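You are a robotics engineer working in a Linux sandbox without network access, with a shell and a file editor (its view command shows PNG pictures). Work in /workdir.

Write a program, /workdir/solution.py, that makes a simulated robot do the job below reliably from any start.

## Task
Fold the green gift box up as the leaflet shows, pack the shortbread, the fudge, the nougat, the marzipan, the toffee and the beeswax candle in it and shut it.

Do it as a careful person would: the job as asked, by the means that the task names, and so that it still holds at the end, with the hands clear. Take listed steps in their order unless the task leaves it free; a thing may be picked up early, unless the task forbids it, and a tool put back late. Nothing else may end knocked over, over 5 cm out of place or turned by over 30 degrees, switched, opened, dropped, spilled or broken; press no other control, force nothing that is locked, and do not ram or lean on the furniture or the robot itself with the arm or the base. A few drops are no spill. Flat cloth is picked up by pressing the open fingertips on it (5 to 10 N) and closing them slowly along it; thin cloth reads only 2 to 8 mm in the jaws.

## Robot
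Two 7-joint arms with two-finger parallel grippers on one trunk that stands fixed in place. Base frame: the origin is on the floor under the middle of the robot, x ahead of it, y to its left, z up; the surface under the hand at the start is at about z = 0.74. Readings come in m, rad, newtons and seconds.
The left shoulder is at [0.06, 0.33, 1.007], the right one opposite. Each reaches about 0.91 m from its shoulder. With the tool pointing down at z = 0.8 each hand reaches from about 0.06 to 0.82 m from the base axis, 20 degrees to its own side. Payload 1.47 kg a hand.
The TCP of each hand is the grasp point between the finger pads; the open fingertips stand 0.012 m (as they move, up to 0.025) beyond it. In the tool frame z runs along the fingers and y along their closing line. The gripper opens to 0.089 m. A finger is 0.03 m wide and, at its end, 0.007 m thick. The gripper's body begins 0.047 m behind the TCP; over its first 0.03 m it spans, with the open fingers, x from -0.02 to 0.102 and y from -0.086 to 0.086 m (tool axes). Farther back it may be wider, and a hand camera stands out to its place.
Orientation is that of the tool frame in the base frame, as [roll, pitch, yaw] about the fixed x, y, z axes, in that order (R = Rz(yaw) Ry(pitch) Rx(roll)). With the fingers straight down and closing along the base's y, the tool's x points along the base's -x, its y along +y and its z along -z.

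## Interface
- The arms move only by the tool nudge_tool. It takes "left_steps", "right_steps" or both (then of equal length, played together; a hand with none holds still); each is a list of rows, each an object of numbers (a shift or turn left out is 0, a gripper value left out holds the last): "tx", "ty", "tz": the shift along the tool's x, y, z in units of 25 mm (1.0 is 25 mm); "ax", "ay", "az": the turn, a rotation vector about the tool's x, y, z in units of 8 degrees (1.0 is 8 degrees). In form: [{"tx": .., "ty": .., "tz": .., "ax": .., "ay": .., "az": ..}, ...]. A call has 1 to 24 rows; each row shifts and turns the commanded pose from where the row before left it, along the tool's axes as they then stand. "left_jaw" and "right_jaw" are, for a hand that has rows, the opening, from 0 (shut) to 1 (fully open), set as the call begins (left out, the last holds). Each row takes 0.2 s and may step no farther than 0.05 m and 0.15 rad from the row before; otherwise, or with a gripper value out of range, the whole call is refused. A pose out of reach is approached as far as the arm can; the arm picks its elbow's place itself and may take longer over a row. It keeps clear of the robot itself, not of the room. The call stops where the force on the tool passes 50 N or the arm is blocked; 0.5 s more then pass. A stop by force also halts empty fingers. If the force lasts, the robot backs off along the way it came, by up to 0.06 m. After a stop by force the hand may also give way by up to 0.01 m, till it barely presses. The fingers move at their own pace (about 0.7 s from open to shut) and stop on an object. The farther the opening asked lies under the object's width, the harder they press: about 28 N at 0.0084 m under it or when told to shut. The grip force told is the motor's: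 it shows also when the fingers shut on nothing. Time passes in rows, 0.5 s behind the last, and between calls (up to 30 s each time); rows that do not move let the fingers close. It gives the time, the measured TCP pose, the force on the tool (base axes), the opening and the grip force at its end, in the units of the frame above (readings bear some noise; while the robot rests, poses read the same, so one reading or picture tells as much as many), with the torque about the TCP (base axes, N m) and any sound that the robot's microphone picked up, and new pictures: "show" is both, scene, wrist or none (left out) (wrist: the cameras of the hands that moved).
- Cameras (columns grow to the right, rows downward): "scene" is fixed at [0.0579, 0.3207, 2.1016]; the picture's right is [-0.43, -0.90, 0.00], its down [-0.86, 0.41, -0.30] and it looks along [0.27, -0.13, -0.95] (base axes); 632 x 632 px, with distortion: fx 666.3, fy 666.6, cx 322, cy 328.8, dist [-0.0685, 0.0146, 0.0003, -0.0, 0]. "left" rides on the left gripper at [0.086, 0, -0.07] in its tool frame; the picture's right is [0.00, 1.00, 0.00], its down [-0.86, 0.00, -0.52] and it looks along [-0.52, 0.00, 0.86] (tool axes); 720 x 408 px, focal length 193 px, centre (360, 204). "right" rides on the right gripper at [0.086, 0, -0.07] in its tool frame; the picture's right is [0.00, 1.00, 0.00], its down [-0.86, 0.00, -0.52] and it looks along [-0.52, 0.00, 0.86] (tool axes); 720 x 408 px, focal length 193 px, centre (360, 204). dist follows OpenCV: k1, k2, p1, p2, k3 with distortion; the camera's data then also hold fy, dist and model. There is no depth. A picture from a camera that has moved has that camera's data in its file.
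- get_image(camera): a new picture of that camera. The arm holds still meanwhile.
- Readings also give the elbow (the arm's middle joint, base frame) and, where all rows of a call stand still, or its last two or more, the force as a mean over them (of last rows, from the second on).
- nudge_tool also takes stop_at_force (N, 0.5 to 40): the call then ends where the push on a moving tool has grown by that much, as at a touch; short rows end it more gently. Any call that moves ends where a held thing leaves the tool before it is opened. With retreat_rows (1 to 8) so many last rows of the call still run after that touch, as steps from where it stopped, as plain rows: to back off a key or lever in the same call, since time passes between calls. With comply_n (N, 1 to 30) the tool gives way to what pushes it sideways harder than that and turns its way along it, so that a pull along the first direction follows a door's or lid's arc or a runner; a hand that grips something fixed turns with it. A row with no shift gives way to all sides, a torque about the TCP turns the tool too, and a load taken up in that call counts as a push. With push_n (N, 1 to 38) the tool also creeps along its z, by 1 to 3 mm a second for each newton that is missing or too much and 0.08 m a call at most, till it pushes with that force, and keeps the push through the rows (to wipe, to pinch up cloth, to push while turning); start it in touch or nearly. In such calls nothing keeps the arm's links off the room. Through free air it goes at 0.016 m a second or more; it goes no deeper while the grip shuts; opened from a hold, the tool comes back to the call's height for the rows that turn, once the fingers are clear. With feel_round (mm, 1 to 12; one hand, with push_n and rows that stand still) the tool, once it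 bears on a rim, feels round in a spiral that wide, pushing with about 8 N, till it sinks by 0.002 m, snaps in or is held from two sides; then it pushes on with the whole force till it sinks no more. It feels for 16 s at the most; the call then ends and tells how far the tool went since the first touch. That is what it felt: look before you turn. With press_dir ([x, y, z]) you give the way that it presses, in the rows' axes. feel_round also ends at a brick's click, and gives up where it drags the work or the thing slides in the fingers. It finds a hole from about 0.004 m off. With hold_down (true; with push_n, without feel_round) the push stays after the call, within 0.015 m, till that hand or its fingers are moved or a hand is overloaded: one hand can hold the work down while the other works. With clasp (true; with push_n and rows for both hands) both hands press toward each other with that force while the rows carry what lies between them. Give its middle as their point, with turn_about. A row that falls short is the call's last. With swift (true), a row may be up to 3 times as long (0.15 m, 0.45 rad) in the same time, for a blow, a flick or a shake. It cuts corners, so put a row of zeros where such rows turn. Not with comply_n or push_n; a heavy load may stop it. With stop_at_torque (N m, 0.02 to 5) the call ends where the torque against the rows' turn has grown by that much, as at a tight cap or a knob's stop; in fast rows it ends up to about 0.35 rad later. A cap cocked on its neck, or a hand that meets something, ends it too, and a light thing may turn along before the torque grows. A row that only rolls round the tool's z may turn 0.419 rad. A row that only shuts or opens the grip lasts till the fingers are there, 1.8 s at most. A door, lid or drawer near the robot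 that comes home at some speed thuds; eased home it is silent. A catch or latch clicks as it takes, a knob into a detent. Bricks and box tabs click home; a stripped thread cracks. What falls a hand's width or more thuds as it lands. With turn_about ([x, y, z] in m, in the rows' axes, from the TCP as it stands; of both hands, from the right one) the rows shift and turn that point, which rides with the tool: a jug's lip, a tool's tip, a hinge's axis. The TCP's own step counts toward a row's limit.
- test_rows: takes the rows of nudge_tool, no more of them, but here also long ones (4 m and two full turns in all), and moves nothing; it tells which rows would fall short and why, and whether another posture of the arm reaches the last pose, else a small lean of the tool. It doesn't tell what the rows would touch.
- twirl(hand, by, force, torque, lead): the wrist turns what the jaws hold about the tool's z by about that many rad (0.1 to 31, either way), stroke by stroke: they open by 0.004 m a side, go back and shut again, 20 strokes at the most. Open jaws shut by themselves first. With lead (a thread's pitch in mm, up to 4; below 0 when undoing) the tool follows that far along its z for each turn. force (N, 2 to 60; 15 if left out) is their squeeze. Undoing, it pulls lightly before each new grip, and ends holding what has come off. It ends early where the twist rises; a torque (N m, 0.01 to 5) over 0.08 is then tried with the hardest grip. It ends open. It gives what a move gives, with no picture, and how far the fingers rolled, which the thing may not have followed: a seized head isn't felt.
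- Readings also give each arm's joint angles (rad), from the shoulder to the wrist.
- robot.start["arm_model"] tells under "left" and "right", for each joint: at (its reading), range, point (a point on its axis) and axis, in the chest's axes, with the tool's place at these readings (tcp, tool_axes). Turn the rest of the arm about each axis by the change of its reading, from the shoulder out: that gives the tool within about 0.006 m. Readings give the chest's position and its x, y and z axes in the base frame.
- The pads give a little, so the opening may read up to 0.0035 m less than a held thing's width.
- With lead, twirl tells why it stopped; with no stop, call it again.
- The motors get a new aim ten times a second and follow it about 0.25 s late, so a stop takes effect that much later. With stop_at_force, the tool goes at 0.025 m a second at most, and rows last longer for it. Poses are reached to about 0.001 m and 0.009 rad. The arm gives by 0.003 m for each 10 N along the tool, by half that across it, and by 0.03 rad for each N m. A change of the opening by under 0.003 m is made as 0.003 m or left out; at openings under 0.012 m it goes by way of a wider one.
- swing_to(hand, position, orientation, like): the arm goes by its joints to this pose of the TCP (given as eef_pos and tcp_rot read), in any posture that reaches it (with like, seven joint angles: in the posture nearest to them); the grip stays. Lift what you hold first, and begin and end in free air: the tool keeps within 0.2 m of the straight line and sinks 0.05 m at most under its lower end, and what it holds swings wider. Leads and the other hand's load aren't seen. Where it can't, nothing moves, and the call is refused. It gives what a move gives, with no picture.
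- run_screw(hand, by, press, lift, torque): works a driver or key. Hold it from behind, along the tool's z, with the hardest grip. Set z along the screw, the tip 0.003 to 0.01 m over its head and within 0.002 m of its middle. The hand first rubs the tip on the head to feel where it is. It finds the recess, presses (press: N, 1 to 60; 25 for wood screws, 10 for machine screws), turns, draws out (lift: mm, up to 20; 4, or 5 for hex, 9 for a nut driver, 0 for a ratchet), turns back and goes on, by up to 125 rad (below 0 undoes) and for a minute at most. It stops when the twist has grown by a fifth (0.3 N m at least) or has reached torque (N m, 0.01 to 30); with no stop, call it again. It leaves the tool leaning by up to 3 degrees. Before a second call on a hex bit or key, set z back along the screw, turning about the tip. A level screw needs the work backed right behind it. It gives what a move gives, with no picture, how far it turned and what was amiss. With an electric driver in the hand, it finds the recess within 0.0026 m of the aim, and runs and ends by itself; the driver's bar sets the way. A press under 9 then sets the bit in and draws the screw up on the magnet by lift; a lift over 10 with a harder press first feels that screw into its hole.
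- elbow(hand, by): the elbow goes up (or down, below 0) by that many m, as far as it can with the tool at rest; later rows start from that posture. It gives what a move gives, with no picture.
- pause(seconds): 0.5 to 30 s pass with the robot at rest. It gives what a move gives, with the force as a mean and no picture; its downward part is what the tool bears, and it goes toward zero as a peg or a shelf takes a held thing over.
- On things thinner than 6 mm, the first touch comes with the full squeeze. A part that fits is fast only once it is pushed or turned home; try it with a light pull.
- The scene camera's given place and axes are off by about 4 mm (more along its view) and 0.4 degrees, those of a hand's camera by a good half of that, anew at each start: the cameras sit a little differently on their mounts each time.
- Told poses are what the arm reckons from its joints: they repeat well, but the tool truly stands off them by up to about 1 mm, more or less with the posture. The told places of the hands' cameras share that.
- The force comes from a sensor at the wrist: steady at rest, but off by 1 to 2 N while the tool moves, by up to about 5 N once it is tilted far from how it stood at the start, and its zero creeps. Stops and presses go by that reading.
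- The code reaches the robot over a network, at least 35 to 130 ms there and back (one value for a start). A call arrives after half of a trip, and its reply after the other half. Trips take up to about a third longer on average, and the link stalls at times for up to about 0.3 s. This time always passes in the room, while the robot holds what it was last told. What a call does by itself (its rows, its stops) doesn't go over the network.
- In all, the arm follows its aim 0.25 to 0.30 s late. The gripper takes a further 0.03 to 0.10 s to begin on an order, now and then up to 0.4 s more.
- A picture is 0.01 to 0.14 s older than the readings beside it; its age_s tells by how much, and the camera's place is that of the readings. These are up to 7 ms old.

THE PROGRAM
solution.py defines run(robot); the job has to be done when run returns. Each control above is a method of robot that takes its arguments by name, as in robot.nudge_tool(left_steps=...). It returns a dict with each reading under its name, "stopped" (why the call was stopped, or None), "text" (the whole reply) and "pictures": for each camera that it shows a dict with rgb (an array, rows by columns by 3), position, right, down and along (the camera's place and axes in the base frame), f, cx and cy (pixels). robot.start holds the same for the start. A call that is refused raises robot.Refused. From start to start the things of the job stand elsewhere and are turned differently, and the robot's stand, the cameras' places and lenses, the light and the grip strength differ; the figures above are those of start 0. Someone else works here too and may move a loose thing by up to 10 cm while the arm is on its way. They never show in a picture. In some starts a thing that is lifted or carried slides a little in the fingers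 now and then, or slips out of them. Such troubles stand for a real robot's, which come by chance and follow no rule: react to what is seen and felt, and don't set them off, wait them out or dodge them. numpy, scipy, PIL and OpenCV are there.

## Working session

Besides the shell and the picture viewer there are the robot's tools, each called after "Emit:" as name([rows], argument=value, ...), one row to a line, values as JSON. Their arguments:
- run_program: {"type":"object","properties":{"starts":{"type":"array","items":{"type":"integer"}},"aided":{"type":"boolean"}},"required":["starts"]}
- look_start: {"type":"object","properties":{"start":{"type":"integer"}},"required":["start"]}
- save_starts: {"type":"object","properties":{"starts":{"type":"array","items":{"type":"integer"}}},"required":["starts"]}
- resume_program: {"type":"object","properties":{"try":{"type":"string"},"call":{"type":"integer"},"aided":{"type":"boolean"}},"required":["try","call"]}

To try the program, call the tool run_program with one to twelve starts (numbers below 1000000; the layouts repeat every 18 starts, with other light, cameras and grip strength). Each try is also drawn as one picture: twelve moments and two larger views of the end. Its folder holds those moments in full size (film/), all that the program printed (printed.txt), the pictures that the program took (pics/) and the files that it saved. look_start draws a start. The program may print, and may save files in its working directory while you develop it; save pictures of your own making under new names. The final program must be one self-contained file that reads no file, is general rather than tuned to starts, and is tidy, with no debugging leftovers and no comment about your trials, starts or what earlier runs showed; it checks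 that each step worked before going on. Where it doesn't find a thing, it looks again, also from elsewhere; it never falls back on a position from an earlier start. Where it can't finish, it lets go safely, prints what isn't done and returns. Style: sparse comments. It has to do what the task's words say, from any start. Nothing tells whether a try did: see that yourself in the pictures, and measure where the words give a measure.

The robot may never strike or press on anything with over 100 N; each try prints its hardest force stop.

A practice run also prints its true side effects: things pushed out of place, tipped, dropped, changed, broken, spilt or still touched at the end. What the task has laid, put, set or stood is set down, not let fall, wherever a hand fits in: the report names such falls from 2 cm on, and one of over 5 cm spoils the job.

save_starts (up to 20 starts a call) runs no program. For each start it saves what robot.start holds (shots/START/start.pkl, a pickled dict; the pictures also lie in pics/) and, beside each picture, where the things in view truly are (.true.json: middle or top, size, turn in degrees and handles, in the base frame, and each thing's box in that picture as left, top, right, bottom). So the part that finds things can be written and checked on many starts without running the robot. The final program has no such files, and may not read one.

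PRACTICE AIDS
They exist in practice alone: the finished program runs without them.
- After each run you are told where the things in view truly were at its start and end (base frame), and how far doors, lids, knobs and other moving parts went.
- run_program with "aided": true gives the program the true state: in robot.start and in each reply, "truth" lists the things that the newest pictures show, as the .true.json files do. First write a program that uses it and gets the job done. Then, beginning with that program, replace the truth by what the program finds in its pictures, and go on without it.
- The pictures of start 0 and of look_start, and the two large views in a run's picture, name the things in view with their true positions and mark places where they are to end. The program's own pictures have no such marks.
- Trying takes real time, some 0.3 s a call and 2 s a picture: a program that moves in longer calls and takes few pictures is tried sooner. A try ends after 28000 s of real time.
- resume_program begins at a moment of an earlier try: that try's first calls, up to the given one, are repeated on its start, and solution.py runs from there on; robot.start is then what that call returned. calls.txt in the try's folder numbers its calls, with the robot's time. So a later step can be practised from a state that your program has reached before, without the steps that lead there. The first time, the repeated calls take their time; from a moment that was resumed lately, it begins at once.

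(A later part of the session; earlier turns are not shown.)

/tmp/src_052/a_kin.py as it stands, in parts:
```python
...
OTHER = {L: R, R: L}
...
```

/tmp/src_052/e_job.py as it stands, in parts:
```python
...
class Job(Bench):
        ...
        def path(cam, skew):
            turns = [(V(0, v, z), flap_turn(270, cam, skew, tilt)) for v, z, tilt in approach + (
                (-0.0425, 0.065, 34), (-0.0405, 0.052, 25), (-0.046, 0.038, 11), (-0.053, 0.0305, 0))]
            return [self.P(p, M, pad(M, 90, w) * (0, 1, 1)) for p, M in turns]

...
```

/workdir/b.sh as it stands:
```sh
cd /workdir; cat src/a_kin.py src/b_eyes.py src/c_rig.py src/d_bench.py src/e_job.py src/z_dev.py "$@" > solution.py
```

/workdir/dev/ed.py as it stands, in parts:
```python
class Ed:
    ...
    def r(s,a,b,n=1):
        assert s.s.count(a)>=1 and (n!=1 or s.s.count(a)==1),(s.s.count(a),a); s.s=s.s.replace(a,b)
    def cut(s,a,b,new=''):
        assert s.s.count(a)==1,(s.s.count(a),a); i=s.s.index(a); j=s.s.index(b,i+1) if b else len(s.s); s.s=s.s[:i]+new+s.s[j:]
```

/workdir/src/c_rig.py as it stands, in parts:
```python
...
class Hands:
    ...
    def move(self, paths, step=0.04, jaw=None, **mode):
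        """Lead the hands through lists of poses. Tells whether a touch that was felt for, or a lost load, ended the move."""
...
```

```bash
cd /workdir; for s in 61 64 65 73 75 80; do echo "=== $s"; awk '/STEP packing/{p=1} p' runs/052_start$s/log.txt | grep -B4 "RETRY None" | cut -c1-200; done
```

```text
=== 61
#379 spot2 toffee 0.62 local [ 103.1 -187.5    0. ] 0 err [-1.5  0.1] -79 tilt 0 z [0.74, 0.759]
#379 spot2 candle 0.87 local [ -61.2 -227.1    0. ] 0 err [-0.5  1.1] 57 tilt 0 z [0.74, 0.761]
arrange right score 1.00 cost 0.39 0 moves 1 -107.0
#382 spot1 nougat 0.39 local [-152.6 -200.3    0. ] 80.0 err [ -7.5 -27.9] 0 tilt 0 z [0.74, 0.76]
RETRY None
--
#443 see () t=703.7 agree=[81. 20.] d=[-0.6  1.4 -0. ] err [-2.5  1.1  0.2] base=0 fw=89 wt=89 iw=90(+8) bw=37 tuck=51? ns=89(+4) nfe=90 nbe=87 nwg=97? fs=89? ffe=90 fbe=88? fwg=95?
   stopped: stopped in row 8 (right hand): the force on the tool changed by as much as was asked; the commanded pose now lies on the row's line, as far along as t
#445 set 0.0425 16.7 t=707.8 r p=[-49.6 -26.3  10.1] F=[0.  0.1 0.7]  
#448 spot1 toffee 0.51 local [-49.5 -43.2   3. ] 0 err [ 0.7 -8.9] 4 tilt 0 z [0.743, 0.762]
RETRY None
=== 64
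#465 spot2 toffee 0.87 local [  34.2 -270.5    0. ] 0 err [-1.5  0.7] -78 tilt 0 z [0.74, 0.759]
#465 spot2 candle 0.82 local [-190.5 -301.4    0. ] 0 err [-2.5  1.7] -45 tilt 0 z [0.74, 0.761]
arrange right score 1.00 cost 0.72 0 moves 1 173.0
#468 spot1 toffee 0.04 local [   6.3 -292.1    0. ] 0 err [23.5  2.7] -80 tilt 0 z [0.74, 0.759]
RETRY None
=== 65
#383 spot2 candle 0.81 local [  74.5 -187.7    0. ] 0 err [4.3 2.3] -61 tilt 0 z [0.74, 0.761]
arrange right score 1.00 cost 0.46 0 moves 1 -123.0
#385 spot1 fudge 0.70 local [ -69.4 -225.9    0. ] 158.0 err [0.3 1.3] 0 tilt 0 z [0.74, 0.76]
#387 spot1 fudge 0.00 local [ -49.1 -252.3    0. ] 26.0 err [30.3 47.3] 48 tilt 0 z [0.74, 0.76]
RETRY None
=== 73
arrange right score 1.00 cost 0.44 0 moves 1 -78.0
resync [-0.5 -1.2 -1.8] [ 0.    -0.001  0.001]
#392 spot1 marzipan 0.86 local [  -6.4 -192.1    0. ] 106.0 err [-1.2 -0.9] 0 tilt 0 z [0.74, 0.759]
#394 spot1 marzipan 0.03 local [  18.4 -168.9    0. ] 92.0 err [82.8 49.1] -10 tilt 0 z [0.74, 0.759]
RETRY None
=== 75
#374 spot2 candle 0.88 local [-182.  -272.1    0. ] 0 err [-2.2 -1.6] 79 tilt 0 z [0.74, 0.761]
arrange right score 1.00 cost 0.64 0 moves 1 -1.0
#377 spot1 fudge 0.84 local [-136.7 -122.3    0. ] 96.0 err [-0.2 -1.6] 0 tilt 0 z [0.74, 0.76]
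#379 spot1 fudge 0.00 local [-160.1  -97.5    0. ] 0.0 err [-14.2 102.4] 87 tilt 0 z [0.74, 0.76]
RETRY None
=== 80
#399 spot2 toffee 0.81 local [-176.3 -377.8    0. ] 0 err [-1.8 -1. ] -43 tilt 0 z [0.74, 0.759]
#399 spot2 candle 0.86 local [ -93.8 -230.5    0. ] 0 err [-1.8  0. ] -15 tilt 0 z [0.74, 0.761]
arrange right score 1.00 cost 0.81 0 moves 1 -4.0
#401 spot1 marzipan 0.00 local [ -57. -294.    0.] 22.0 err [-9.8 43. ] 17 tilt 0 z [0.74, 0.759]
RETRY None
```

```bash
cd /workdir; awk '/STEP folding the near side/{p=1} /STEP folding the far side/{p=0} p' runs/052_start65/log.txt | cut -c1-200; echo;  awk '/STEP folding the near wing/{p=1} /STEP folding the tuck/{p=0} p' runs/052_start89/log.txt | cut -c1-220; echo; sed -n 147,185p runs/052_start89/log.txt | cut -c1-220
```

```text
STEP folding the near side ('near side',)
arrange right score 0.92 cost 0.00 0.19 moves 2 hold (0.045, 0.02, 0.003) 90.0 [-33.   0.   0.]
#32 see () t=66.3 agree=[225.  31.] d=[-1.  -0.3 -0.2] err [-0.4 -0.2  0.4] 
#34 hold t=69.7 l p=[45.1 19.4  2.4] F=[-0.3  0.5 30.1]  
#36 see () t=69.7 agree=[178.  21.] d=[ 0.2 -0.5  0.1] err [-0.3 -0.6  0.5] 
#38 in t=72.7 r p=[-143.8   -4.4    1.1] F=[-2.6  0.1  3. ]  
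#39 in t=74.0 r p=[-142.1   -4.3    0.5] F=[-14.3  -1.5   5.9]  
#40 a42 t=75.6 r p=[-121.8   -5.6   24.3] F=[-0.5  0.2 -0.7]  
#43 in t=80.7 r p=[-142.4   -4.1    3.3] F=[-2.6 -0.1  4.3]  
#44 in t=81.9 r p=[-138.8   -4.     3.1] F=[-12.3  -1.2   8. ]  
#45 a42 t=84.0 r p=[-131.4   -4.5   18.6] F=[-15.8  -1.5   1.1]  
#46 a72 t=85.3 r p=[-100.1   -6.    34. ] F=[-0.1  0.3 -0.3]  
#49 over t=91.8 r p=[-79.1  -4.7  24.6] F=[ 0.4  0.3 -0.4]  
#51 squash t=94.6 r p=[-49.2  -5.4  14.4] F=[-0.   0.4 -0.4]  ns=5
#55 see ('near side', 'near front ear', 'near back ear') t=100.4 agree=[182.  19.] d=[7.6 7.  1.2] err [-0.7 -0.7 -0.3] ns=5 nfe=0 nbe=0(-39)
RETRY None
arrange right score 0.99 cost 0.00 0.00 moves 1 hold (0.045, 0.02, 0.003) 90.0 [-33.   0.   0.]
#58 see () t=103.5 agree=[170.  39.] d=[ 0.2 -0.4  0.2] err [-0.5 -1.  -0.1] ns=5 nfe=0 nbe=0(-40)
#58 hold t=103.5 l p=[39.4 20.1  2.3] F=[ 3.8  1.5 28.4]  ns=5
#60 in t=106.7 r p=[-143.7   -4.6    3.2] F=[-2.4  0.4  2.5]  
#61 in t=108.4 r p=[-141.8   -4.8    2.9] F=[-13.6  -1.3   6. ]  
#62 a42 t=110.1 r p=[-133.8   -4.9   25.3] F=[-16.2  -1.6   5. ]  
#63 a72 t=111.3 r p=[-110.3   -4.9   37.4] F=[-4.4  0.7  2.3]  
#66 over t=117.4 r p=[-80.2  -4.5  26.5] F=[-3.1 -0.6  1. ]  
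#68 squash t=120.2 r p=[-51.2  -2.9  20. ] F=[-7.8  0.1  6.6]  nbe=-69 nfe=-69 ns=158
#72 see ('near side', 'near front ear', 'near back ear') t=126.0 agree=[197.   1.] d=[ 1.5  2.2 -0. ] err [ 0.   0.1 -0.1] ns=89 nfe=-37 nbe=-37

STEP folding the near wing ('near wing',)
arrange right score 1.00 cost 0.40 0.15 moves 2 hold (0.04, 0.24, 0.003) 90.0 [-25.   0.   0.]
#417 see () t=585.8 agree=[198.  24.] d=[-0.   0.3 -0. ] err [-0.9 -0.5  0.2] base=37 fw=83? wt=86? iw=105? lid=-0 tuck=0 ns=89 nfe=90? nbe=89 fs=90? ffe=90? fbe=89 fwg=94
#419 hold t=588.9 l p=[ 41.6 241.3   2. ] F=[ 0.8  0.  27.5]  
#421 see () t=588.9 agree=[166.  13.] d=[ 0.4 -0.2  0.1] err [-0.5  0.1  0.4] base=38 fw=83? wt=86? iw=105? lid=-0 tuck=0 ns=89 nfe=90? nbe=89 fs=90? ffe=90? fbe=89 fwg=94
#423 in t=592.5 r p=[-131.9  205.9    0.6] F=[-2.2 -0.4  3.2]  
#424 in t=593.7 r p=[-129.4  205.9    0.3] F=[-10.8  -4.8   4.9]  
#425 a42 t=595.9 r p=[-124.1  205.8   17.4] F=[-15.8  -2.    2.8]  
#426 a72 t=597.1 r p=[-100.6  205.8   38.3] F=[-8.2 -2.3 13.7]  
#429 over t=603.8 r p=[-79.5 219.5  25.3] F=[-4.9 -1.   1.3]  
#431 squash t=606.4 r p=[-50.2 219.   15.8] F=[-1.5 -0.5  2.5]  bw=38 fbe=89 fwg=94 nbe=89 ns=89 nwg=166
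#435 see ('near wing',) t=611.8 agree=[168.  21.] d=[0.9 0.3 0.2] err [ 0.5 -0.5  0.5] base=37 fw=83? wt=86? iw=105? lid=-0 tuck=0 ns=89 nfe=90? nbe=89 nwg=83 fs=90? ffe=90? fbe=89 fwg=94
RETRY None
arrange right score 1.00 cost 0.20 0.00 moves 1 hold (0.04, 0.24, 0.003) 90.0 [-25.   0.   0.]
resync [ 2.8 -0.5  1.3] [ 0.003 -0.003  0.   ]
#439 see () t=615.4 agree=[186.  23.] d=[-0.3 -0.2 -0.1] err [ 0.3 -0.7  0.5] base=37 fw=83? wt=86? iw=105? lid=-0 tuck=0 ns=89 nfe=90? nbe=89 nwg=83 fs=90? ffe=90? fbe=89 fwg=94
#439 hold t=615.4 l p=[ 41.6 241.3   2. ] F=[ 1.3  0.1 26.5]  bw=38 fbe=89 fwg=94 nbe=89 ns=89 nwg=83
#440 hold t=616.5 l p=[ 41.7 241.3   1.9] F=[ 0.5 -0.3 31.5]  
#442 over t=620.7 r p=[-82.  205.8  20.7] F=[-2.   1.1  1.9]  
#444 squash t=623.3 r p=[-53.4 204.8  11.7] F=[-1.   0.1  2.9]  bw=38 fbe=89 fwg=94 nbe=89 ns=89 nwg=167
#448 see ('near wing',) t=628.7 agree=[223.  14.] d=[ 0.1 -0.1 -0. ] err [ 0.4 -0.7  0.5] base=37 fw=83? wt=86? iw=105? lid=-0 tuck=0 ns=89 nfe=90? nbe=89 nwg=98 fs=89? ffe=90? fbe=89 fwg=94

#237 hold t=352.7 l p=[ 0.  50.6  2.3] F=[-1.9 -0.  22.5]  
#239 see () t=352.7 agree=[169.  32.] d=[-0.1 -0.2 -0.1] err [0.1 1.  0.2] fw=52 wt=13(-8) iw=72(+9) ns=87 nfe=84? nbe=90 fs=87 ffe=81? fbe=90
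#244 roll t=360.2 r p=[ -0.5 -45.9  36.9] F=[-0.7  6.1  4.4]  fbe=90 ffe=89 fw=82 iw=106 nbe=90 nfe=89 wt=19
#247 roll t=365.9 r p=[ -0.6 -46.3  37.2] F=[-0.5  7.   4.8]  fbe=90 ffe=89 fw=81 iw=106 nbe=90 nfe=89 wt=19
#250 roll t=371.5 r p=[ -0.3 -46.4  36.1] F=[0.1 5.2 4. ]  fbe=90 ffe=89 fw=81 iw=107 nbe=90 nfe=89 wt=19
#251 w 0.03 0.0304 1.1 t=372.8 r p=[ -0.2 -67.6  29.7] F=[-0.5  0.2  2.6]  
#252 w 0.021 0.0216 2.0 t=374.0 r p=[  0.  -68.8  26.3] F=[-1.6 -0.6  3.8]  
#253 w 0.013 0.0173 10.8 t=375.7 r p=[  0.4 -70.5  25.2] F=[-2.3 -0.4  5.6]  
#255 w 0 0.0152 23.6 t=376.9 r p=[  0.3 -71.2  24.9] F=[-3.3 -2.1  7.7]  fbe=90 ffe=90 fw=91 iw=131 nbe=90 nfe=90 wt=33
#256 w 0.02 0.0216 2.6 t=378.2 r p=[ -0.  -68.6  24.5] F=[-0.9 -1.9  1.7]  
   stopped: stopped in row 6 (right hand): the held thing left the tool; the commanded pose is now the measured one
#258 w 0.02 0.0216 3.4 t=381.7 r p=[-46.7 -67.7  15.5] F=[1.9 2.1 3.7]  
#260 w 0 0.0147 15.3 t=383.5 r p=[-47.  -71.   14.6] F=[2.  2.9 3. ]  fbe=90 fw=91 iw=128 nbe=90 nfe=90 ns=90 wt=43
#261 w 0.0125 0.0163 9.9 t=385.2 r p=[-48.4 -70.4  13.9] F=[0.2 3.3 2.2]  
#264 see () t=386.6 agree=[148.  17.] d=[-4.8  0.5  0.1] err [-0.7  1.4  0.3] fw=91 wt=43(+12) iw=127(-6) ns=90 nfe=90 nbe=90 fs=88(+3)? ffe=90? fbe=90
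arrange left score 0.92 cost 0.10 0 moves 1 30.0
#267 press 0.003 t=393.5 l p=[ 82.  -70.2  53.2] F=[-2.9  3.3 11.4]  
#268 press 0.008 t=395.1 l p=[ 83.2 -68.8  52.1] F=[-5.2  3.9 20.2]  
#269 press 0.012 t=396.1 l p=[ 83.6 -67.9  50.8] F=[-5.2  2.8 24. ]  
   stopped: stopped in row 2 (right hand): the held thing left the tool; the commanded pose is now the measured one
#271 press 0.015 t=399.1 l p=[ 85.6 -64.4  46.4] F=[-0.9  4.7 20.3]  
#272 press 0.018 t=400.1 l p=[ 86.2 -63.   44.7] F=[-2.2  6.1 24.7]  
#273 press 0.021 t=401.1 l p=[ 86.8 -61.6  42.9] F=[-1.7  6.7 26.4]  
#274 w 0.016 0.0163 0.8 t=402.9 r p=[-50.5 -71.4  11.3] F=[-2.6 -1.2  1. ]  
#276 w 0 0.0099 24.5 t=404.1 r p=[-49.8 -73.7  11.4] F=[-3.7 -2.7  2.2]  fbe=90 ffe=90 fs=90 fw=90 iw=110 nfe=90 ns=90 wt=70
#276 L t=404.1 l p=[ 86.7 -60.1  39. ] F=[ 1.3  7.3 17.7]  fbe=90 ffe=90 fs=90 fw=90 iw=110 nfe=90 ns=90 wt=70
#277 w 0.016 0.016 0.6 t=405.3 r p=[-49.9 -72.2  12. ] F=[-0.6 -0.8  0.3]  
#279 w 0 0.0104 23.7 t=406.5 r p=[-50.1 -74.4  11.2] F=[-2.5 -1.8  1.1]  fbe=90 ffe=90 fs=90 fw=90 iw=110 nfe=90 ns=90 wt=70
#279 L t=406.5 l p=[ 86.6 -61.   38.8] F=[ 1.6  6.  17.3]  fbe=90 ffe=90 fs=90 fw=90 iw=110 nfe=90 ns=90 wt=70
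#280 w 0.016 0.0163 1.4 t=407.8 r p=[-50.4 -72.   11.1] F=[-1.6 -1.3 -0.3]  
#282 w 0 0.0104 24.0 t=409.0 r p=[-50.2 -73.8  11.1] F=[-2.5 -2.4  0.3]  fbe=90 ffe=90 fs=90 fw=90 iw=110 nfe=90 ns=90 wt=70
#282 L t=409.0 l p=[ 86.3 -61.   38.5] F=[ 1.   6.  17.9]  fbe=90 ffe=90 fs=90 fw=90 iw=110 nfe=90 ns=90 wt=70
#283 w 0.016 0.0189 2.7 t=410.8 r p=[-50.5 -71.4  11.7] F=[-1.9 -0.   0.5]  
#285 w 0 0.0109 22.7 t=411.9 r p=[-49.  -75.2  11.3] F=[-1.3 -3.1  2.9]  fbe=89 ffe=90 fs=90 fw=90 iw=120 nfe=90 ns=90 wt=60
#285 L t=411.9 l p=[ 81.8 -61.2  28.7] F=[ 1.4  4.5 -0.5]  fbe=89 ffe=90 fs=90 fw=90 iw=120 nfe=90 ns=90 wt=60
#286 w 0.016 0.0168 2.2 t=413.2 r p=[-49.8 -71.9  11.8] F=[-1.4  0.   0.7]  
#288 w 0 0.0112 20.1 t=414.9 r p=[-48.6 -75.4  11.5] F=[-2.6 -4.   2.1]  fbe=89 ffe=90 fs=90 fw=90 iw=120 nfe=90 ns=90 wt=59
#288 L t=414.9 l p=[ 81.6 -61.1  28.5] F=[ 1.1  4.7 -0.3]  fbe=89 ffe=90 fs=90 fw=90 iw=120 nfe=90 ns=90 wt=59
#289 w 0.016 0.0173 2.1 t=416.2 r p=[-49.8 -71.5  11.8] F=[-1.8  0.2  1. ]  
```

```bash
cd /workdir; cat dev/ed.py; python - <<'E'
import sys; sys.path.insert(0,'dev')
from ed import Ed
with Ed('c_rig') as e:
    e.r("def move(self, paths, step=0.04, jaw=None, **mode):","def move(self, paths, step=0.04, jaw=None, jolts=1, **mode):")
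    e.cut("            if 'left the tool' in stopped and not self.carrying:","            if 'left the tool' in stopped or",
"""            # Card that lay between the fingers counts as a held thing, and a jolt may trip the hand that holds the box down.
            jolted = jolts > 0 and any(f'{OTHER[h]} hand): the force on the tool passed' in stopped for h in seq)
            if jolted or ('left the tool' in stopped and not self.carrying):
                here = np.argmin([sum(np.linalg.norm(S[k][0] - self.cmd[h][0]) for h, S in seq.items()) for k in range(first, end)])
                for h in meant.keys() - seq.keys():
                    self.move({h: [meant[h]]}, 0.005, jolts=0)
                return self.move({h: S[first + here + 1:] for h, S in seq.items()}, min(1.1 * step, 0.049), jaw, jolts - jolted, **mode)
""")
E
sed -n 70,115p src/c_rig.py; grep -n "move({[^}]*for h" src/*.py; grep -n "move({L: .*R: \|move({R: .*L: " src/*.py
```

```text
class Ed:
    def __init__(s,f): s.p='/workdir/src/'+f+'.py'; s.s=open(s.p).read()
    def __enter__(s): return s
    def __exit__(s,t,*a):
        if t is None: open(s.p,'w').write(s.s)
    def r(s,a,b,n=1):
        assert s.s.count(a)>=1 and (n!=1 or s.s.count(a)==1),(s.s.count(a),a); s.s=s.s.replace(a,b)
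    def cut(s,a,b,new=''):
        assert s.s.count(a)==1,(s.s.count(a),a); i=s.s.index(a); j=s.s.index(b,i+1) if b else len(s.s); s.s=s.s[:i]+new+s.s[j:]

    def loaded(self, h, pose, force, point):
        """The command that holds the tool at pose while force acts on that point of it."""
        q = self.arm[h].ik(pose, self.joints(h))
        d, r = self.arm[h].give(self.joints(h) if q is None else q, force, np.cross(pose[1] @ point, force))
        return pose[0] - d, rotvec(-r) @ pose[1]

    def move(self, paths, step=0.04, jaw=None, jolts=1, **mode):
        """Lead the hands through lists of poses. Tells whether a touch that was felt for, or a lost load, ended the move."""
        seq, jaw = {h: [self.cmd[h]] for h in paths}, jaw or {}
        for i in range(max(map(len, paths.values()))):
            legs = {h: (seq[h][-1], P[min(i, len(P) - 1)]) for h, P in paths.items()}
            turns = {h: logrot(a[1].T @ b[1]) for h, (a, b) in legs.items()}
            n = int(np.ceil(max(max(np.linalg.norm(b[0] - a[0]) / step, np.linalg.norm(turns[h]) / 0.148, 1e-3)
                                for h, (a, b) in legs.items()) - 1e-6))
            for h, (a, b) in legs.items():
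                seq[h] += [(a[0] + (b[0] - a[0]) * k / n, a[1] @ rotvec(turns[h] * k / n)) for k in range(1, n + 1)]
        for h, S in seq.items():
            Q, state, total = self.follow(h, S, self.joints(h))[0], self.state(), len(S) - 1
            if Q and self.gap(h, Q, jaw.get(h, self.jaw[h]), state) < min(0, self.gap(h, Q[:1], self.jaw[h], state) - 0.002):
                raise Stopped('the arms would meet')
        for first in range(0, total, 24):
            end, args = min(total, first + 24), dict(mode)
            for h, S in seq.items():
                rows = [np.r_[a[1].T @ (b[0] - a[0]) / 0.025, logrot(a[1].T @ b[1]) / D(8)]
                        for a, b in zip(S[first:end], S[first + 1:end + 1])]
                args[h + '_steps'] = [dict(zip(('tx', 'ty', 'tz', 'ax', 'ay', 'az'), map(float, r))) for r in rows]
                if h in jaw:
                    self.jaw[h] = jaw[h]
                    args[h + '_jaw'] = float(np.clip(jaw[h] / WMAX, 0, 1))
                self.cmd[h] = S[end]
            stopped, meant = self.call('nudge_tool', **args)['stopped'], dict(self.cmd)
            stopped = stopped or 'out of reach' * ('out of reach' in self.last['text'])
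            for h in (L, R):
                if stopped or ('push_n' in mode and h in seq):
                    self.sync(h)
            # Card that lay between the fingers counts as a held thing, and a jolt may trip the hand that holds the box down.
            jolted = jolts > 0 and any(f'{OTHER[h]} hand): the force on the tool passed' in stopped for h in seq)
            if jolted or ('left the tool' in stopped and not self.carrying):
                here = np.argmin([sum(np.linalg.norm(S[k][0] - self.cmd[h][0]) for h, S in seq.items()) for k in range(first, end)])
                for h in meant.keys() - seq.keys():
                    self.move({h: [meant[h]]}, 0.005, jolts=0)
                return self.move({h: S[first + here + 1:] for h, S in seq.items()}, min(1.1 * step, 0.049), jaw, jolts - jolted, **mode)
            if 'left the tool' in stopped or (stopped and 'stop_at_force' in mode):
                return True
            if stopped:
src/c_rig.py:112:                return self.move({h: S[first + here + 1:] for h, S in seq.items()}, min(1.1 * step, 0.049), jaw, jolts - jolted, **mode)
src/d_bench.py:91:        g.move({h: [(np.maximum(p, V(-9, -9, 1.07)), M)] for h, (p, M) in g.cmd.items()})
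```

```bash
cd /workdir; cat src/b_eyes.py
```

```text
TABLE = 0.74
STAND = 0.27
CARD = 0.003
HALF_U, HALF_V = 0.0965, 0.0768
THINGS = {'shortbread': (0.058, 0.036, 0.02), 'fudge': (0.056, 0.03, 0.02), 'nougat': (0.058, 0.026, 0.02),
          'marzipan': (0.052, 0.028, 0.019), 'toffee': (0.043, 0.043, 0.019), 'beeswax candle': (0.038, 0.038, 0.021)}
# The least brightness, then rows of saturation, lowest hue and highest hue.
COLOURS = {'shortbread': (0.3, (0, -90, 270), (0.07, -90, 270), (0.12, 25, 90), (0.4, 36, 52)),
           'fudge': (0.15, (0.15, 5, 24), (1, 0, 9)),
           'nougat': (0.15, (0.15, 175, 230), (0.9, 175, 230)),
           'marzipan': (0.15, (0.12, -35, 18), (0.3, -28, 11), (0.45, -22, 3), (0.7, -12, 2)),
           'toffee': (0.05, (0.25, 18, 27.5), (0.7, 15, 26), (1, 8, 25)),
           'beeswax candle': (0.15, (0.4, 42, 70), (0.75, 35, 60), (1, 26, 52))}


def radial(out, deg):
    return az(out) * np.cos(D(deg)) + UP * np.sin(D(deg))


class Thing(namedtuple('Thing', 'score middle yaw size')):
    """A sighting: how sure it is (up to 1), the middle of the foot, the yaw, and the size as the thing lies."""

    @property
    def round(self):
        return self.size[0] == self.size[1]

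    def beside(self, P):
        """How far points lie outside the footprint."""
        q = np.abs((P - self.middle) @ rot(UP, self.yaw))[..., :2]
        return np.linalg.norm(q, axis=-1) - self.size[0] / 2 if self.round else (q - V(*self.size[:2]) / 2).max(-1)

    def outline(self):
        half = V(*self.size) / 2
        ring = np.clip([az(a) * (half[0] if self.round else 0.04) for a in range(0, 360, 10)], -half, half)
        return self.middle + ring @ rot(UP, self.yaw).T + self.size[2] * UP

    def near(self, other, gap):
        turn = 0 if self.round else (self.yaw - other.yaw + 90) % 180 - 90
        return self.size == other.size and np.linalg.norm(self.middle - other.middle) < gap and abs(turn) < 12


def blank():
    """The flat blank's panels in the box's frame: name -> (parent, outline); the first edge is the crease."""
    band = lambda u, v0, v1, u1=None: [(-u, v0), (u, v0), (u1 or u, v1), (-(u1 or u), v1)]
    panels = {'base': (None, band(HALF_U, HALF_V, -HALF_V)),
              'front wall': ('base', band(HALF_U, -HALF_V, -0.1247)),
              'wall top': ('front wall', band(0.0935, -0.1247, -0.1316)),
              'inner wall': ('wall top', band(0.0935, -0.1316, -0.1785, 0.092)),
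              'back wall': (None, band(HALF_U, HALF_V, 0.125)),
              'lid': ('back wall', band(0.0925, 0.125, 0.269)),
              'tuck': ('lid', band(0.088, 0.269, 0.31, 0.076))}
    for s, end in ((-1, 'near'), (1, 'far')):
        for name, parent, outline in (
                ('side', 'base', [(HALF_U, -0.0733), (HALF_U, 0.0733), (0.1455, 0.0733), (0.1455, -0.0733)]),
                ('front ear', end + ' side', [(0.0985, -0.0733), (0.1435, -0.0733), (0.1435, -0.1135), (0.1335, -0.1335), (0.0985, -0.1335)]),
                ('back ear', end + ' side', [(0.0985, 0.0733), (0.1435, 0.0733), (0.1435, 0.11), (0.1335, 0.13), (0.0985, 0.13)]),
                ('wing', 'lid', [(0.0925, 0.131), (0.0925, 0.262), (0.1325, 0.248), (0.1325, 0.176), (0.1205, 0.156), (0.1055, 0.139)])):
            panels[f'{end} {name}'] = parent, [(s * u, v) for u, v in outline]
    return panels


class Box:
    """The box as hinged panels. Its state is x, y, yaw and the angle of each crease (degrees)."""

    def __init__(self):
        panels = blank()
        self.names = list(panels)
        self.parent = [self.names.index(p) if p else -1 for p, _ in panels.values()]
        self.faces = np.tile(V([0, 0, 1, -CARD], [0, 0, -1, 0]), (len(panels), 4, 1))
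        self.crease, rim = [], []
        for k, (_, outline) in enumerate(panels.values()):
            C = np.c_[outline, np.full(len(outline), CARD / 2)]
            for e, (a, b) in enumerate(zip(C, np.roll(C, -1, 0))):
                out = unit(np.cross(b - a, UP))
                out *= np.sign(out @ (a - C.mean(0)))
                self.faces[k, e] = *out, -out @ a
                if e == 0:
                    self.crease.append((a, np.cross(UP, out)))
                n = round(np.linalg.norm(b - a) / 0.007)
                rim += [(k, e, a + (b - a) * (i + 0.5) / n + z * UP, out) for i in range(n) for z in (-CARD / 2, CARD / 2)]
        self.panel, side, self.rim, self.out = (np.array(x) for x in zip(*rim))
        joined = (self.faces @ np.c_[self.rim + 0.001 * self.out, np.ones(len(side))].T < 1e-9).all(1).any(0)
        votes = np.zeros(self.faces.shape[:2])
        np.add.at(votes, (self.panel, side), joined - 0.5)
        self.green = votes >= 0
        self.state = np.zeros(3 + len(panels))

    def slot(self, name):
        return 3 + self.names.index(name)

    def __getitem__(self, name):
        return self.state[self.slot(name)]

    def __setitem__(self, name, angle):
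        self.state[self.slot(name)] = angle

    def hangs_on(self, name):
        """For each point of the outline, whether it moves with that crease."""
        moves = []
        for own, parent in zip(self.names, self.parent):
            moves.append(own == name or (parent >= 0 and moves[parent]))
        return np.array(moves)[self.panel[1::2]]

    def spread(self, angle):
        """How far the state may be off: by angle for the creases that have been folded."""
        return np.r_[0.02, 0.02, 5, angle * (self.state[3:] != 0)]

    def frames(self, state):
        F = {-1: (rot(UP, state[2]), V(state[0], state[1], TABLE))}
        for k, (point, axis) in enumerate(self.crease):
            (M, t), turn = F[self.parent[k]], rotvec(axis * D(state[3 + k]))
            F[k] = M @ turn, t + M @ (point - turn @ point)
        return tuple(np.array(x)[1:] for x in zip(*F.values()))

    def place(self, frames, panel, P):
        return np.einsum('nij,nj->ni', frames[0][panel], P) + frames[1][panel]

    def outline(self):
        return self.place(self.frames(self.state), self.panel[1::2], self.rim[1::2])

    def cast(self, frames, view, pixel):
        """Whether these pixels show green card, and the depth at which they meet the box."""
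        M, t = frames
        normals = self.faces[..., :3] @ M.transpose(0, 2, 1)
        above = np.einsum('kej,kj->ke', normals, view.position - t) + self.faces[..., 3]
        slope = np.float32(normals) @ np.float32(view.rays(pixel).T) + 1e-12
        far = np.float32(-above[..., None]) / slope
        entry = np.where(slope < 0, far, 0)
        depth = entry.max(1)
        depth[(depth <= 0) | (depth > np.where(slope > 0, far, 9).min(1))] = 9
        k, i = depth.argmin(0), np.arange(len(pixel))
        return self.green[k, entry[k, :, i].argmax(1)] & (depth[k, i] < 9), depth[k, i]

    def edges(self, state, view):
        """The rim points that should show as an edge from green to brown: panel, place, pixel, normal, depth."""
        frames = self.frames(state)
        pixel, depth = view.project(self.place(frames, self.panel, self.rim))
        along = view.project(self.place(frames, self.panel, self.rim + 0.001 * np.cross(self.out, UP)))[0] - pixel
        normal = along[:, ::-1] * (1, -1) / (np.linalg.norm(along, axis=1)[:, None] + 1e-9)
        i = np.flatnonzero(view.sees(pixel, depth))
        (a, near), (b, far) = (self.cast(frames, view, pixel[i] + s * normal[i]) for s in (-0.1, 0.1))
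        normal[i[b]] *= -1
        i = i[(a != b) & (np.abs(np.minimum(near, far) - depth[i]) < 0.003)]
        i = i[self.cast(frames, view, pixel[i] - 2.2 * normal[i])[0] & ~self.cast(frames, view, pixel[i] + 2 * normal[i])[0]]
        return self.panel[i], self.rim[i], pixel[i], normal[i], depth[i]


class View:
    """A hand camera's picture. Its tint is above 0 on green card and below 0 on wood and cut edges."""

    def __init__(self, hand, picture, mount, gain):
        self.hand, self.picture, self.f = hand, picture, picture['f']
        self.middle = V(picture['cx'], picture['cy']) - 0.5
        self.rgb = cv2.GaussianBlur(np.float32(picture['rgb'] * gain), (0, 0), 0.6)
        red, green = self.rgb[..., 0], self.rgb[..., 1]
        self.tint = (green - red) / (green + red + 20)
        hue, self.saturation, self.value = cv2.split(cv2.cvtColor(self.rgb / 255, cv2.COLOR_RGB2HSV))
        self.hue = (hue + 90) % 360 - 90
        brown = (np.abs(hue - 30) < 12) & (np.abs(self.saturation - 0.54) < 0.2) & (self.value > 0.15)
        self.cast = np.median(np.append(hue[brown & (self.value > 0.35)], 30)) - 30
        self.wood = brown & (np.abs(hue - self.cast - 32.5) < 6)
        self.ground = self.wood | ((np.abs(hue - self.cast - 125) < 40) & (self.tint > 0.06))
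        self.set_mount(mount)

    def likeness(self, name):
        """1 where a thing's colour shows, -1 on the table and the card, about 0 on all else."""
        dark, (s, low, high) = COLOURS[name][0], np.array(COLOURS[name][1:]).T
        hue = self.hue - self.cast * (self.hue > 15)
        own = (hue > np.interp(self.saturation, s, low, 360, 360)) & (hue < np.interp(self.saturation, s, high)) & (self.value > dark)
        glare = (self.value > 0.45) * np.minimum(0.6, 3 * cv2.blur(np.float32(own), (31, 31)))
        return np.float32(np.select([own, self.ground, self.saturation * self.value > 0.2], [1, -1, -0.6], glare))

    def clear(self, P):
        """Whether the table or the card shows through these points."""
        return self.at(cv2.erode(np.float32(self.ground), np.ones((3, 3))), P) > 0.5

    def set_mount(self, mount):
        axes = Rot.from_matrix(np.array([self.picture[k] for k in ('right', 'down', 'along')]).T).as_matrix()
        self.position, self.axes = self.picture['position'] + axes @ mount[:3], axes @ rotvec(mount[3:])

    def project(self, P):
        d = (P - self.position) @ self.axes
        return self.middle + self.f * d[..., :2] / np.maximum(d[..., 2:], 0.005), d[..., 2]

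    def rays(self, pixel):
        return np.c_[(pixel - self.middle) / self.f, np.ones(len(pixel))] @ self.axes.T

    def sees(self, pixel, depth):
        return (depth > 0.02) & (pixel > 3).all(-1) & (pixel < np.array(self.tint.shape[::-1]) - 4).all(-1)

    def sample(self, image, pixel):
        pixel = np.float32(np.clip(pixel, -9, 9999))
        return cv2.remap(image, pixel[..., 0], pixel[..., 1], cv2.INTER_LINEAR)

    def at(self, image, P):
        pixel, depth = self.project(P)
        return self.sample(image, np.where(depth[..., None] > 0.02, pixel, -9))

    def find_edges(self, pixel, normal, reach):
        """How far along each normal the nearest edge from green to brown lies, and whether the place is in plain view."""
        if not len(pixel):
            return np.zeros(0), np.zeros(0, bool)
        s = np.arange(-reach - 3, reach + 4)
        T = self.sample(self.tint, pixel[:, None] + s[:, None] * normal[:, None])
        a, b = T[:, 2:-3] - 0.04, T[:, 3:-2] - 0.04
        edge = (a > 0) & (b <= 0) & (T[:, :-5] > 0.11) & (np.minimum(np.minimum(T[:, 3:-2], T[:, 4:-1]), T[:, 5:]) < -0.045)
        where = np.where(edge, s[2:-3] + a / np.maximum(a - b, 1e-6), 99)
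        plain = T[:, [reach, reach + 6]]
        return where[np.arange(len(T)), np.abs(where).argmin(1)], ((plain > 0.1) | (plain < -0.06)).all(1)


class Eyes:
    def __init__(self, start):
        self.box, self.mount, self.gain = Box(), {}, {}
        for h in (L, R):
            # The gripper's white housing fills the bottom middle of its camera's picture.
            rgb = start['pictures'][h]['rgb']
            rows, columns = rgb.shape[:2]
            white = np.median(rgb[-rows // 11:, columns // 3:-columns // 3], (0, 1)) + 1
            self.mount[h], self.gain[h] = np.zeros(6), np.clip(white[1] / white * (1.01, 1, 0.98), 0.88, 1.12)

    def views(self, reply):
        return [View(h, p, self.mount[h], self.gain[h]) for h, p in reply['pictures'].items() if h in self.mount]

    def agreement(self, state, views):
        """For each panel, how many edge points are seen where the state has them, and how many are missed."""
        count = np.zeros((2, len(self.box.names)))
        for view in views:
            panel, _, pixel, normal, depth = self.box.edges(state, view)
            off, plain = view.find_edges(pixel, normal, 8)
            near = np.exp(-(off / (1.3 + 0.0012 * view.f / depth)) ** 4)
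            count += [np.bincount(panel, w, count.shape[1]) for w in (near, plain * (1 - near))]
        return count

    def score(self, state, views):
        return self.agreement(state, views).sum(1) @ (1, -1)

    def fits(self, state, views, odds=2):
        seen, missed = self.agreement(state, views).sum(1)
        return seen > odds * max(20, missed)

    def track(self, state, views, folded):
        """Fit a state to the views; the folded creases may stand at any angle that card can rest at."""
        state = self.fit(state, views, self.box.spread(4))
        for name in folded:
            trials = np.tile(state, (52, 1))
            trials[1:, self.box.slot(name)] = np.linspace(-45 if 'ear' in name else 0.1, 107, 51)
            best = max(trials, key=lambda s: self.score(s, views) - min(0.4 * np.abs(s - state).sum(), 8))
            if (best != state).any():
                state = self.fit(best, views, self.box.spread(3))
        return state

    def fit(self, start, views, spread, calibrate=False, reaches=(0.012, 0.009, 0.006, 0.004, 0.003, 0.002, 0.002)):
        """The state near start that best fits the edges seen; with calibrate, the camera mounts are fitted too."""
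        box, n = self.box, len(start)
        x = np.r_[start, self.mount[L], self.mount[R]]
        prior = np.r_[start, np.zeros(12)]
        sigma = np.r_[spread, np.tile([0.002] * 3 + [0.004] * 3, 2) * calibrate]
        free = np.flatnonzero(sigma)

        def mounted(x):
            for view in views * calibrate:
                view.set_mount(x[n:n + 6] if view.hand == L else x[n + 6:])
            return box.frames(x)

        def across(x):
            frames = mounted(x)
            return np.concatenate([(v.project(box.place(frames, e[0], e[1]))[0] * e[3]).sum(1) for v, e in zip(views, edges)])

        for reach in reaches:
            edges = [box.edges(x, view) for view in views]
            off = np.concatenate([v.find_edges(e[2], e[3], 20)[0] for v, e in zip(views, edges)])
            zoom = np.concatenate([v.f / e[4] for v, e in zip(views, edges)])
            weight = np.maximum(0, 1 - (off / (1.5 + reach * zoom)) ** 2) / (0.8 + 0.001 * zoom)
            now = across(x)
            J = np.array([across(x + 0.01 * sigma[i] * np.eye(len(x))[i]) - now for i in free]).T * 100 * weight[:, None]
            pull = (prior - x)[free] / sigma[free]
            x[free] += sigma[free] * np.linalg.solve(J.T @ J + np.eye(len(free)), J.T @ (weight * off) + pull)
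            mounted(x)
        self.mount = {L: x[n:n + 6], R: x[n + 6:]}
        return x[:n]

    def search(self, views, span, turn):
        """The place, within span and turn of the present one, where the box covers the most green and the least wood."""
        box, proofs = self.box, []
        for view in views:
            tint = view.tint[::15, ::15].T
            proof = np.float32(tint > 0.1) - (tint < -0.05)
            proofs.append((view, 15 * np.argwhere(proof), proof[proof != 0]))

        def cover(state):
            frames = box.frames(state)
            return sum(proof @ box.cast(frames, view, pixel)[0] for view, pixel, proof in proofs)

        state, step = box.state, V(0.035, 0.035, 11)
        ticks = [range(-n, n + 1) for n in np.int32(np.round((span, span, turn) / step))]
        for _ in range(8):
            state = max((np.r_[state[:3] + step * k, state[3:]] for k in product(*ticks)), key=cover)
            step, ticks = 0.65 * step, [(0, -1, 1)] * 3
        return state

    def back_line(self, views, things):
        """Points on the line where the free table ends behind the box."""
        x0, y0 = self.box.state[:2]
        xs, ys = x0 + np.arange(0, 0.4, 0.004), y0 + np.arange(-0.56, 0.26, 0.004)
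        P = np.stack(np.meshgrid(xs, ys, TABLE), -1)[:, :, 0]
        free = np.uint8(np.any([v.at(np.float32(v.wood), P) > 0.5 for v in views], 0))
        corners = np.int32((self.box.outline()[:, :2] - (xs[0], ys[0])) / 0.004)
        cv2.fillConvexPoly(free, cv2.convexHull(corners), 1)
        for thing in things.values():
            free[np.linalg.norm(P - thing.middle, axis=-1) < 0.042] = 1
        free[:, :10] = 1
        free = cv2.morphologyEx(cv2.morphologyEx(free, cv2.MORPH_CLOSE, np.ones((7, 3))), cv2.MORPH_OPEN, np.ones((17, 1)))
        labels = cv2.connectedComponents(free, connectivity=4)[1]
        ends = np.where(labels == labels[0, 0], xs, 0).max(1)
        return np.c_[ends, ys][::3]

    def find(self, name, views, near, span):
        """The best sighting of a thing within span of a place; it may lie flat or on its side."""
        (length, width, height), found = THINGS[name], []
        proofs = [(view, view.likeness(name)) for view in views]
        for size in ((length, width, height), (length, height, width)):
            thing = self.match(size, proofs, near, span, 0.001 if span < 0.06 else 0.003)
            found.append(thing if span < 0.06 else self.match(size, proofs, thing.middle, 0.008, 0.001))
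        return found[1] if found[1].score > max(0.7, found[0].score + 0.04) else found[0]

    def match(self, size, proofs, near, span, cell):
        """What has a thing's colour both at its foot and at its top is its footprint."""
        n, m = round(0.042 / cell), round((span + 0.042) / cell)
        ticks = np.arange(-m, m + 1) * cell
        P = near + np.stack(np.meshgrid(ticks, ticks, 0), -1)[:, :, 0]
        top = P + size[2] * UP
        proof = sum(np.minimum(view.at(image, P), view.at(image, top)) for view, image in proofs)
        seen = sum(view.sees(*view.project(top)) for view, _ in proofs)
        lettering = cv2.getStructuringElement(cv2.MORPH_ELLIPSE, (round(0.009 / cell),) * 2)
        proof, found = cv2.morphologyEx(np.float32(proof / np.maximum(seen, 1)), cv2.MORPH_CLOSE, lettering), []
        for yaw in np.arange(0, 180, 2000 * cell) if size[0] > size[1] else [0]:
            out = Thing(0, P[n, n], yaw, size).beside(P[:2 * n + 1, :2 * n + 1])
            inner = np.clip(0.5 - out / cell, 0, 1)
            ring = np.clip(0.5 - (out - 0.006) / cell, 0, 1) - inner
            _, score, _, (j, i) = cv2.minMaxLoc(cv2.matchTemplate(proof, np.float32(inner / inner.sum() - ring / ring.sum()) / 2, cv2.TM_CCORR))
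            found.append(Thing(score, P[i + n, j + n], yaw, size))
        return max(found, key=lambda thing: thing.score)
```

```bash
cd /workdir; sh b.sh; export OMP_NUM_THREADS=1; timeout 500 python dev/fake.py 2 2>&1 | tail -5
```

```text
2 t=750 n=304+141 cpu=27 gap=0.017 LRLR|L|R|R|(.36,.22,9)L|L|R|R|R|R|R|RL|(.41,.13,9)RLR|R|L|R/.40|L|LR|RRRR|RRRR|RRRR|RRRR|RRRR|RRRRR|LLR []
```

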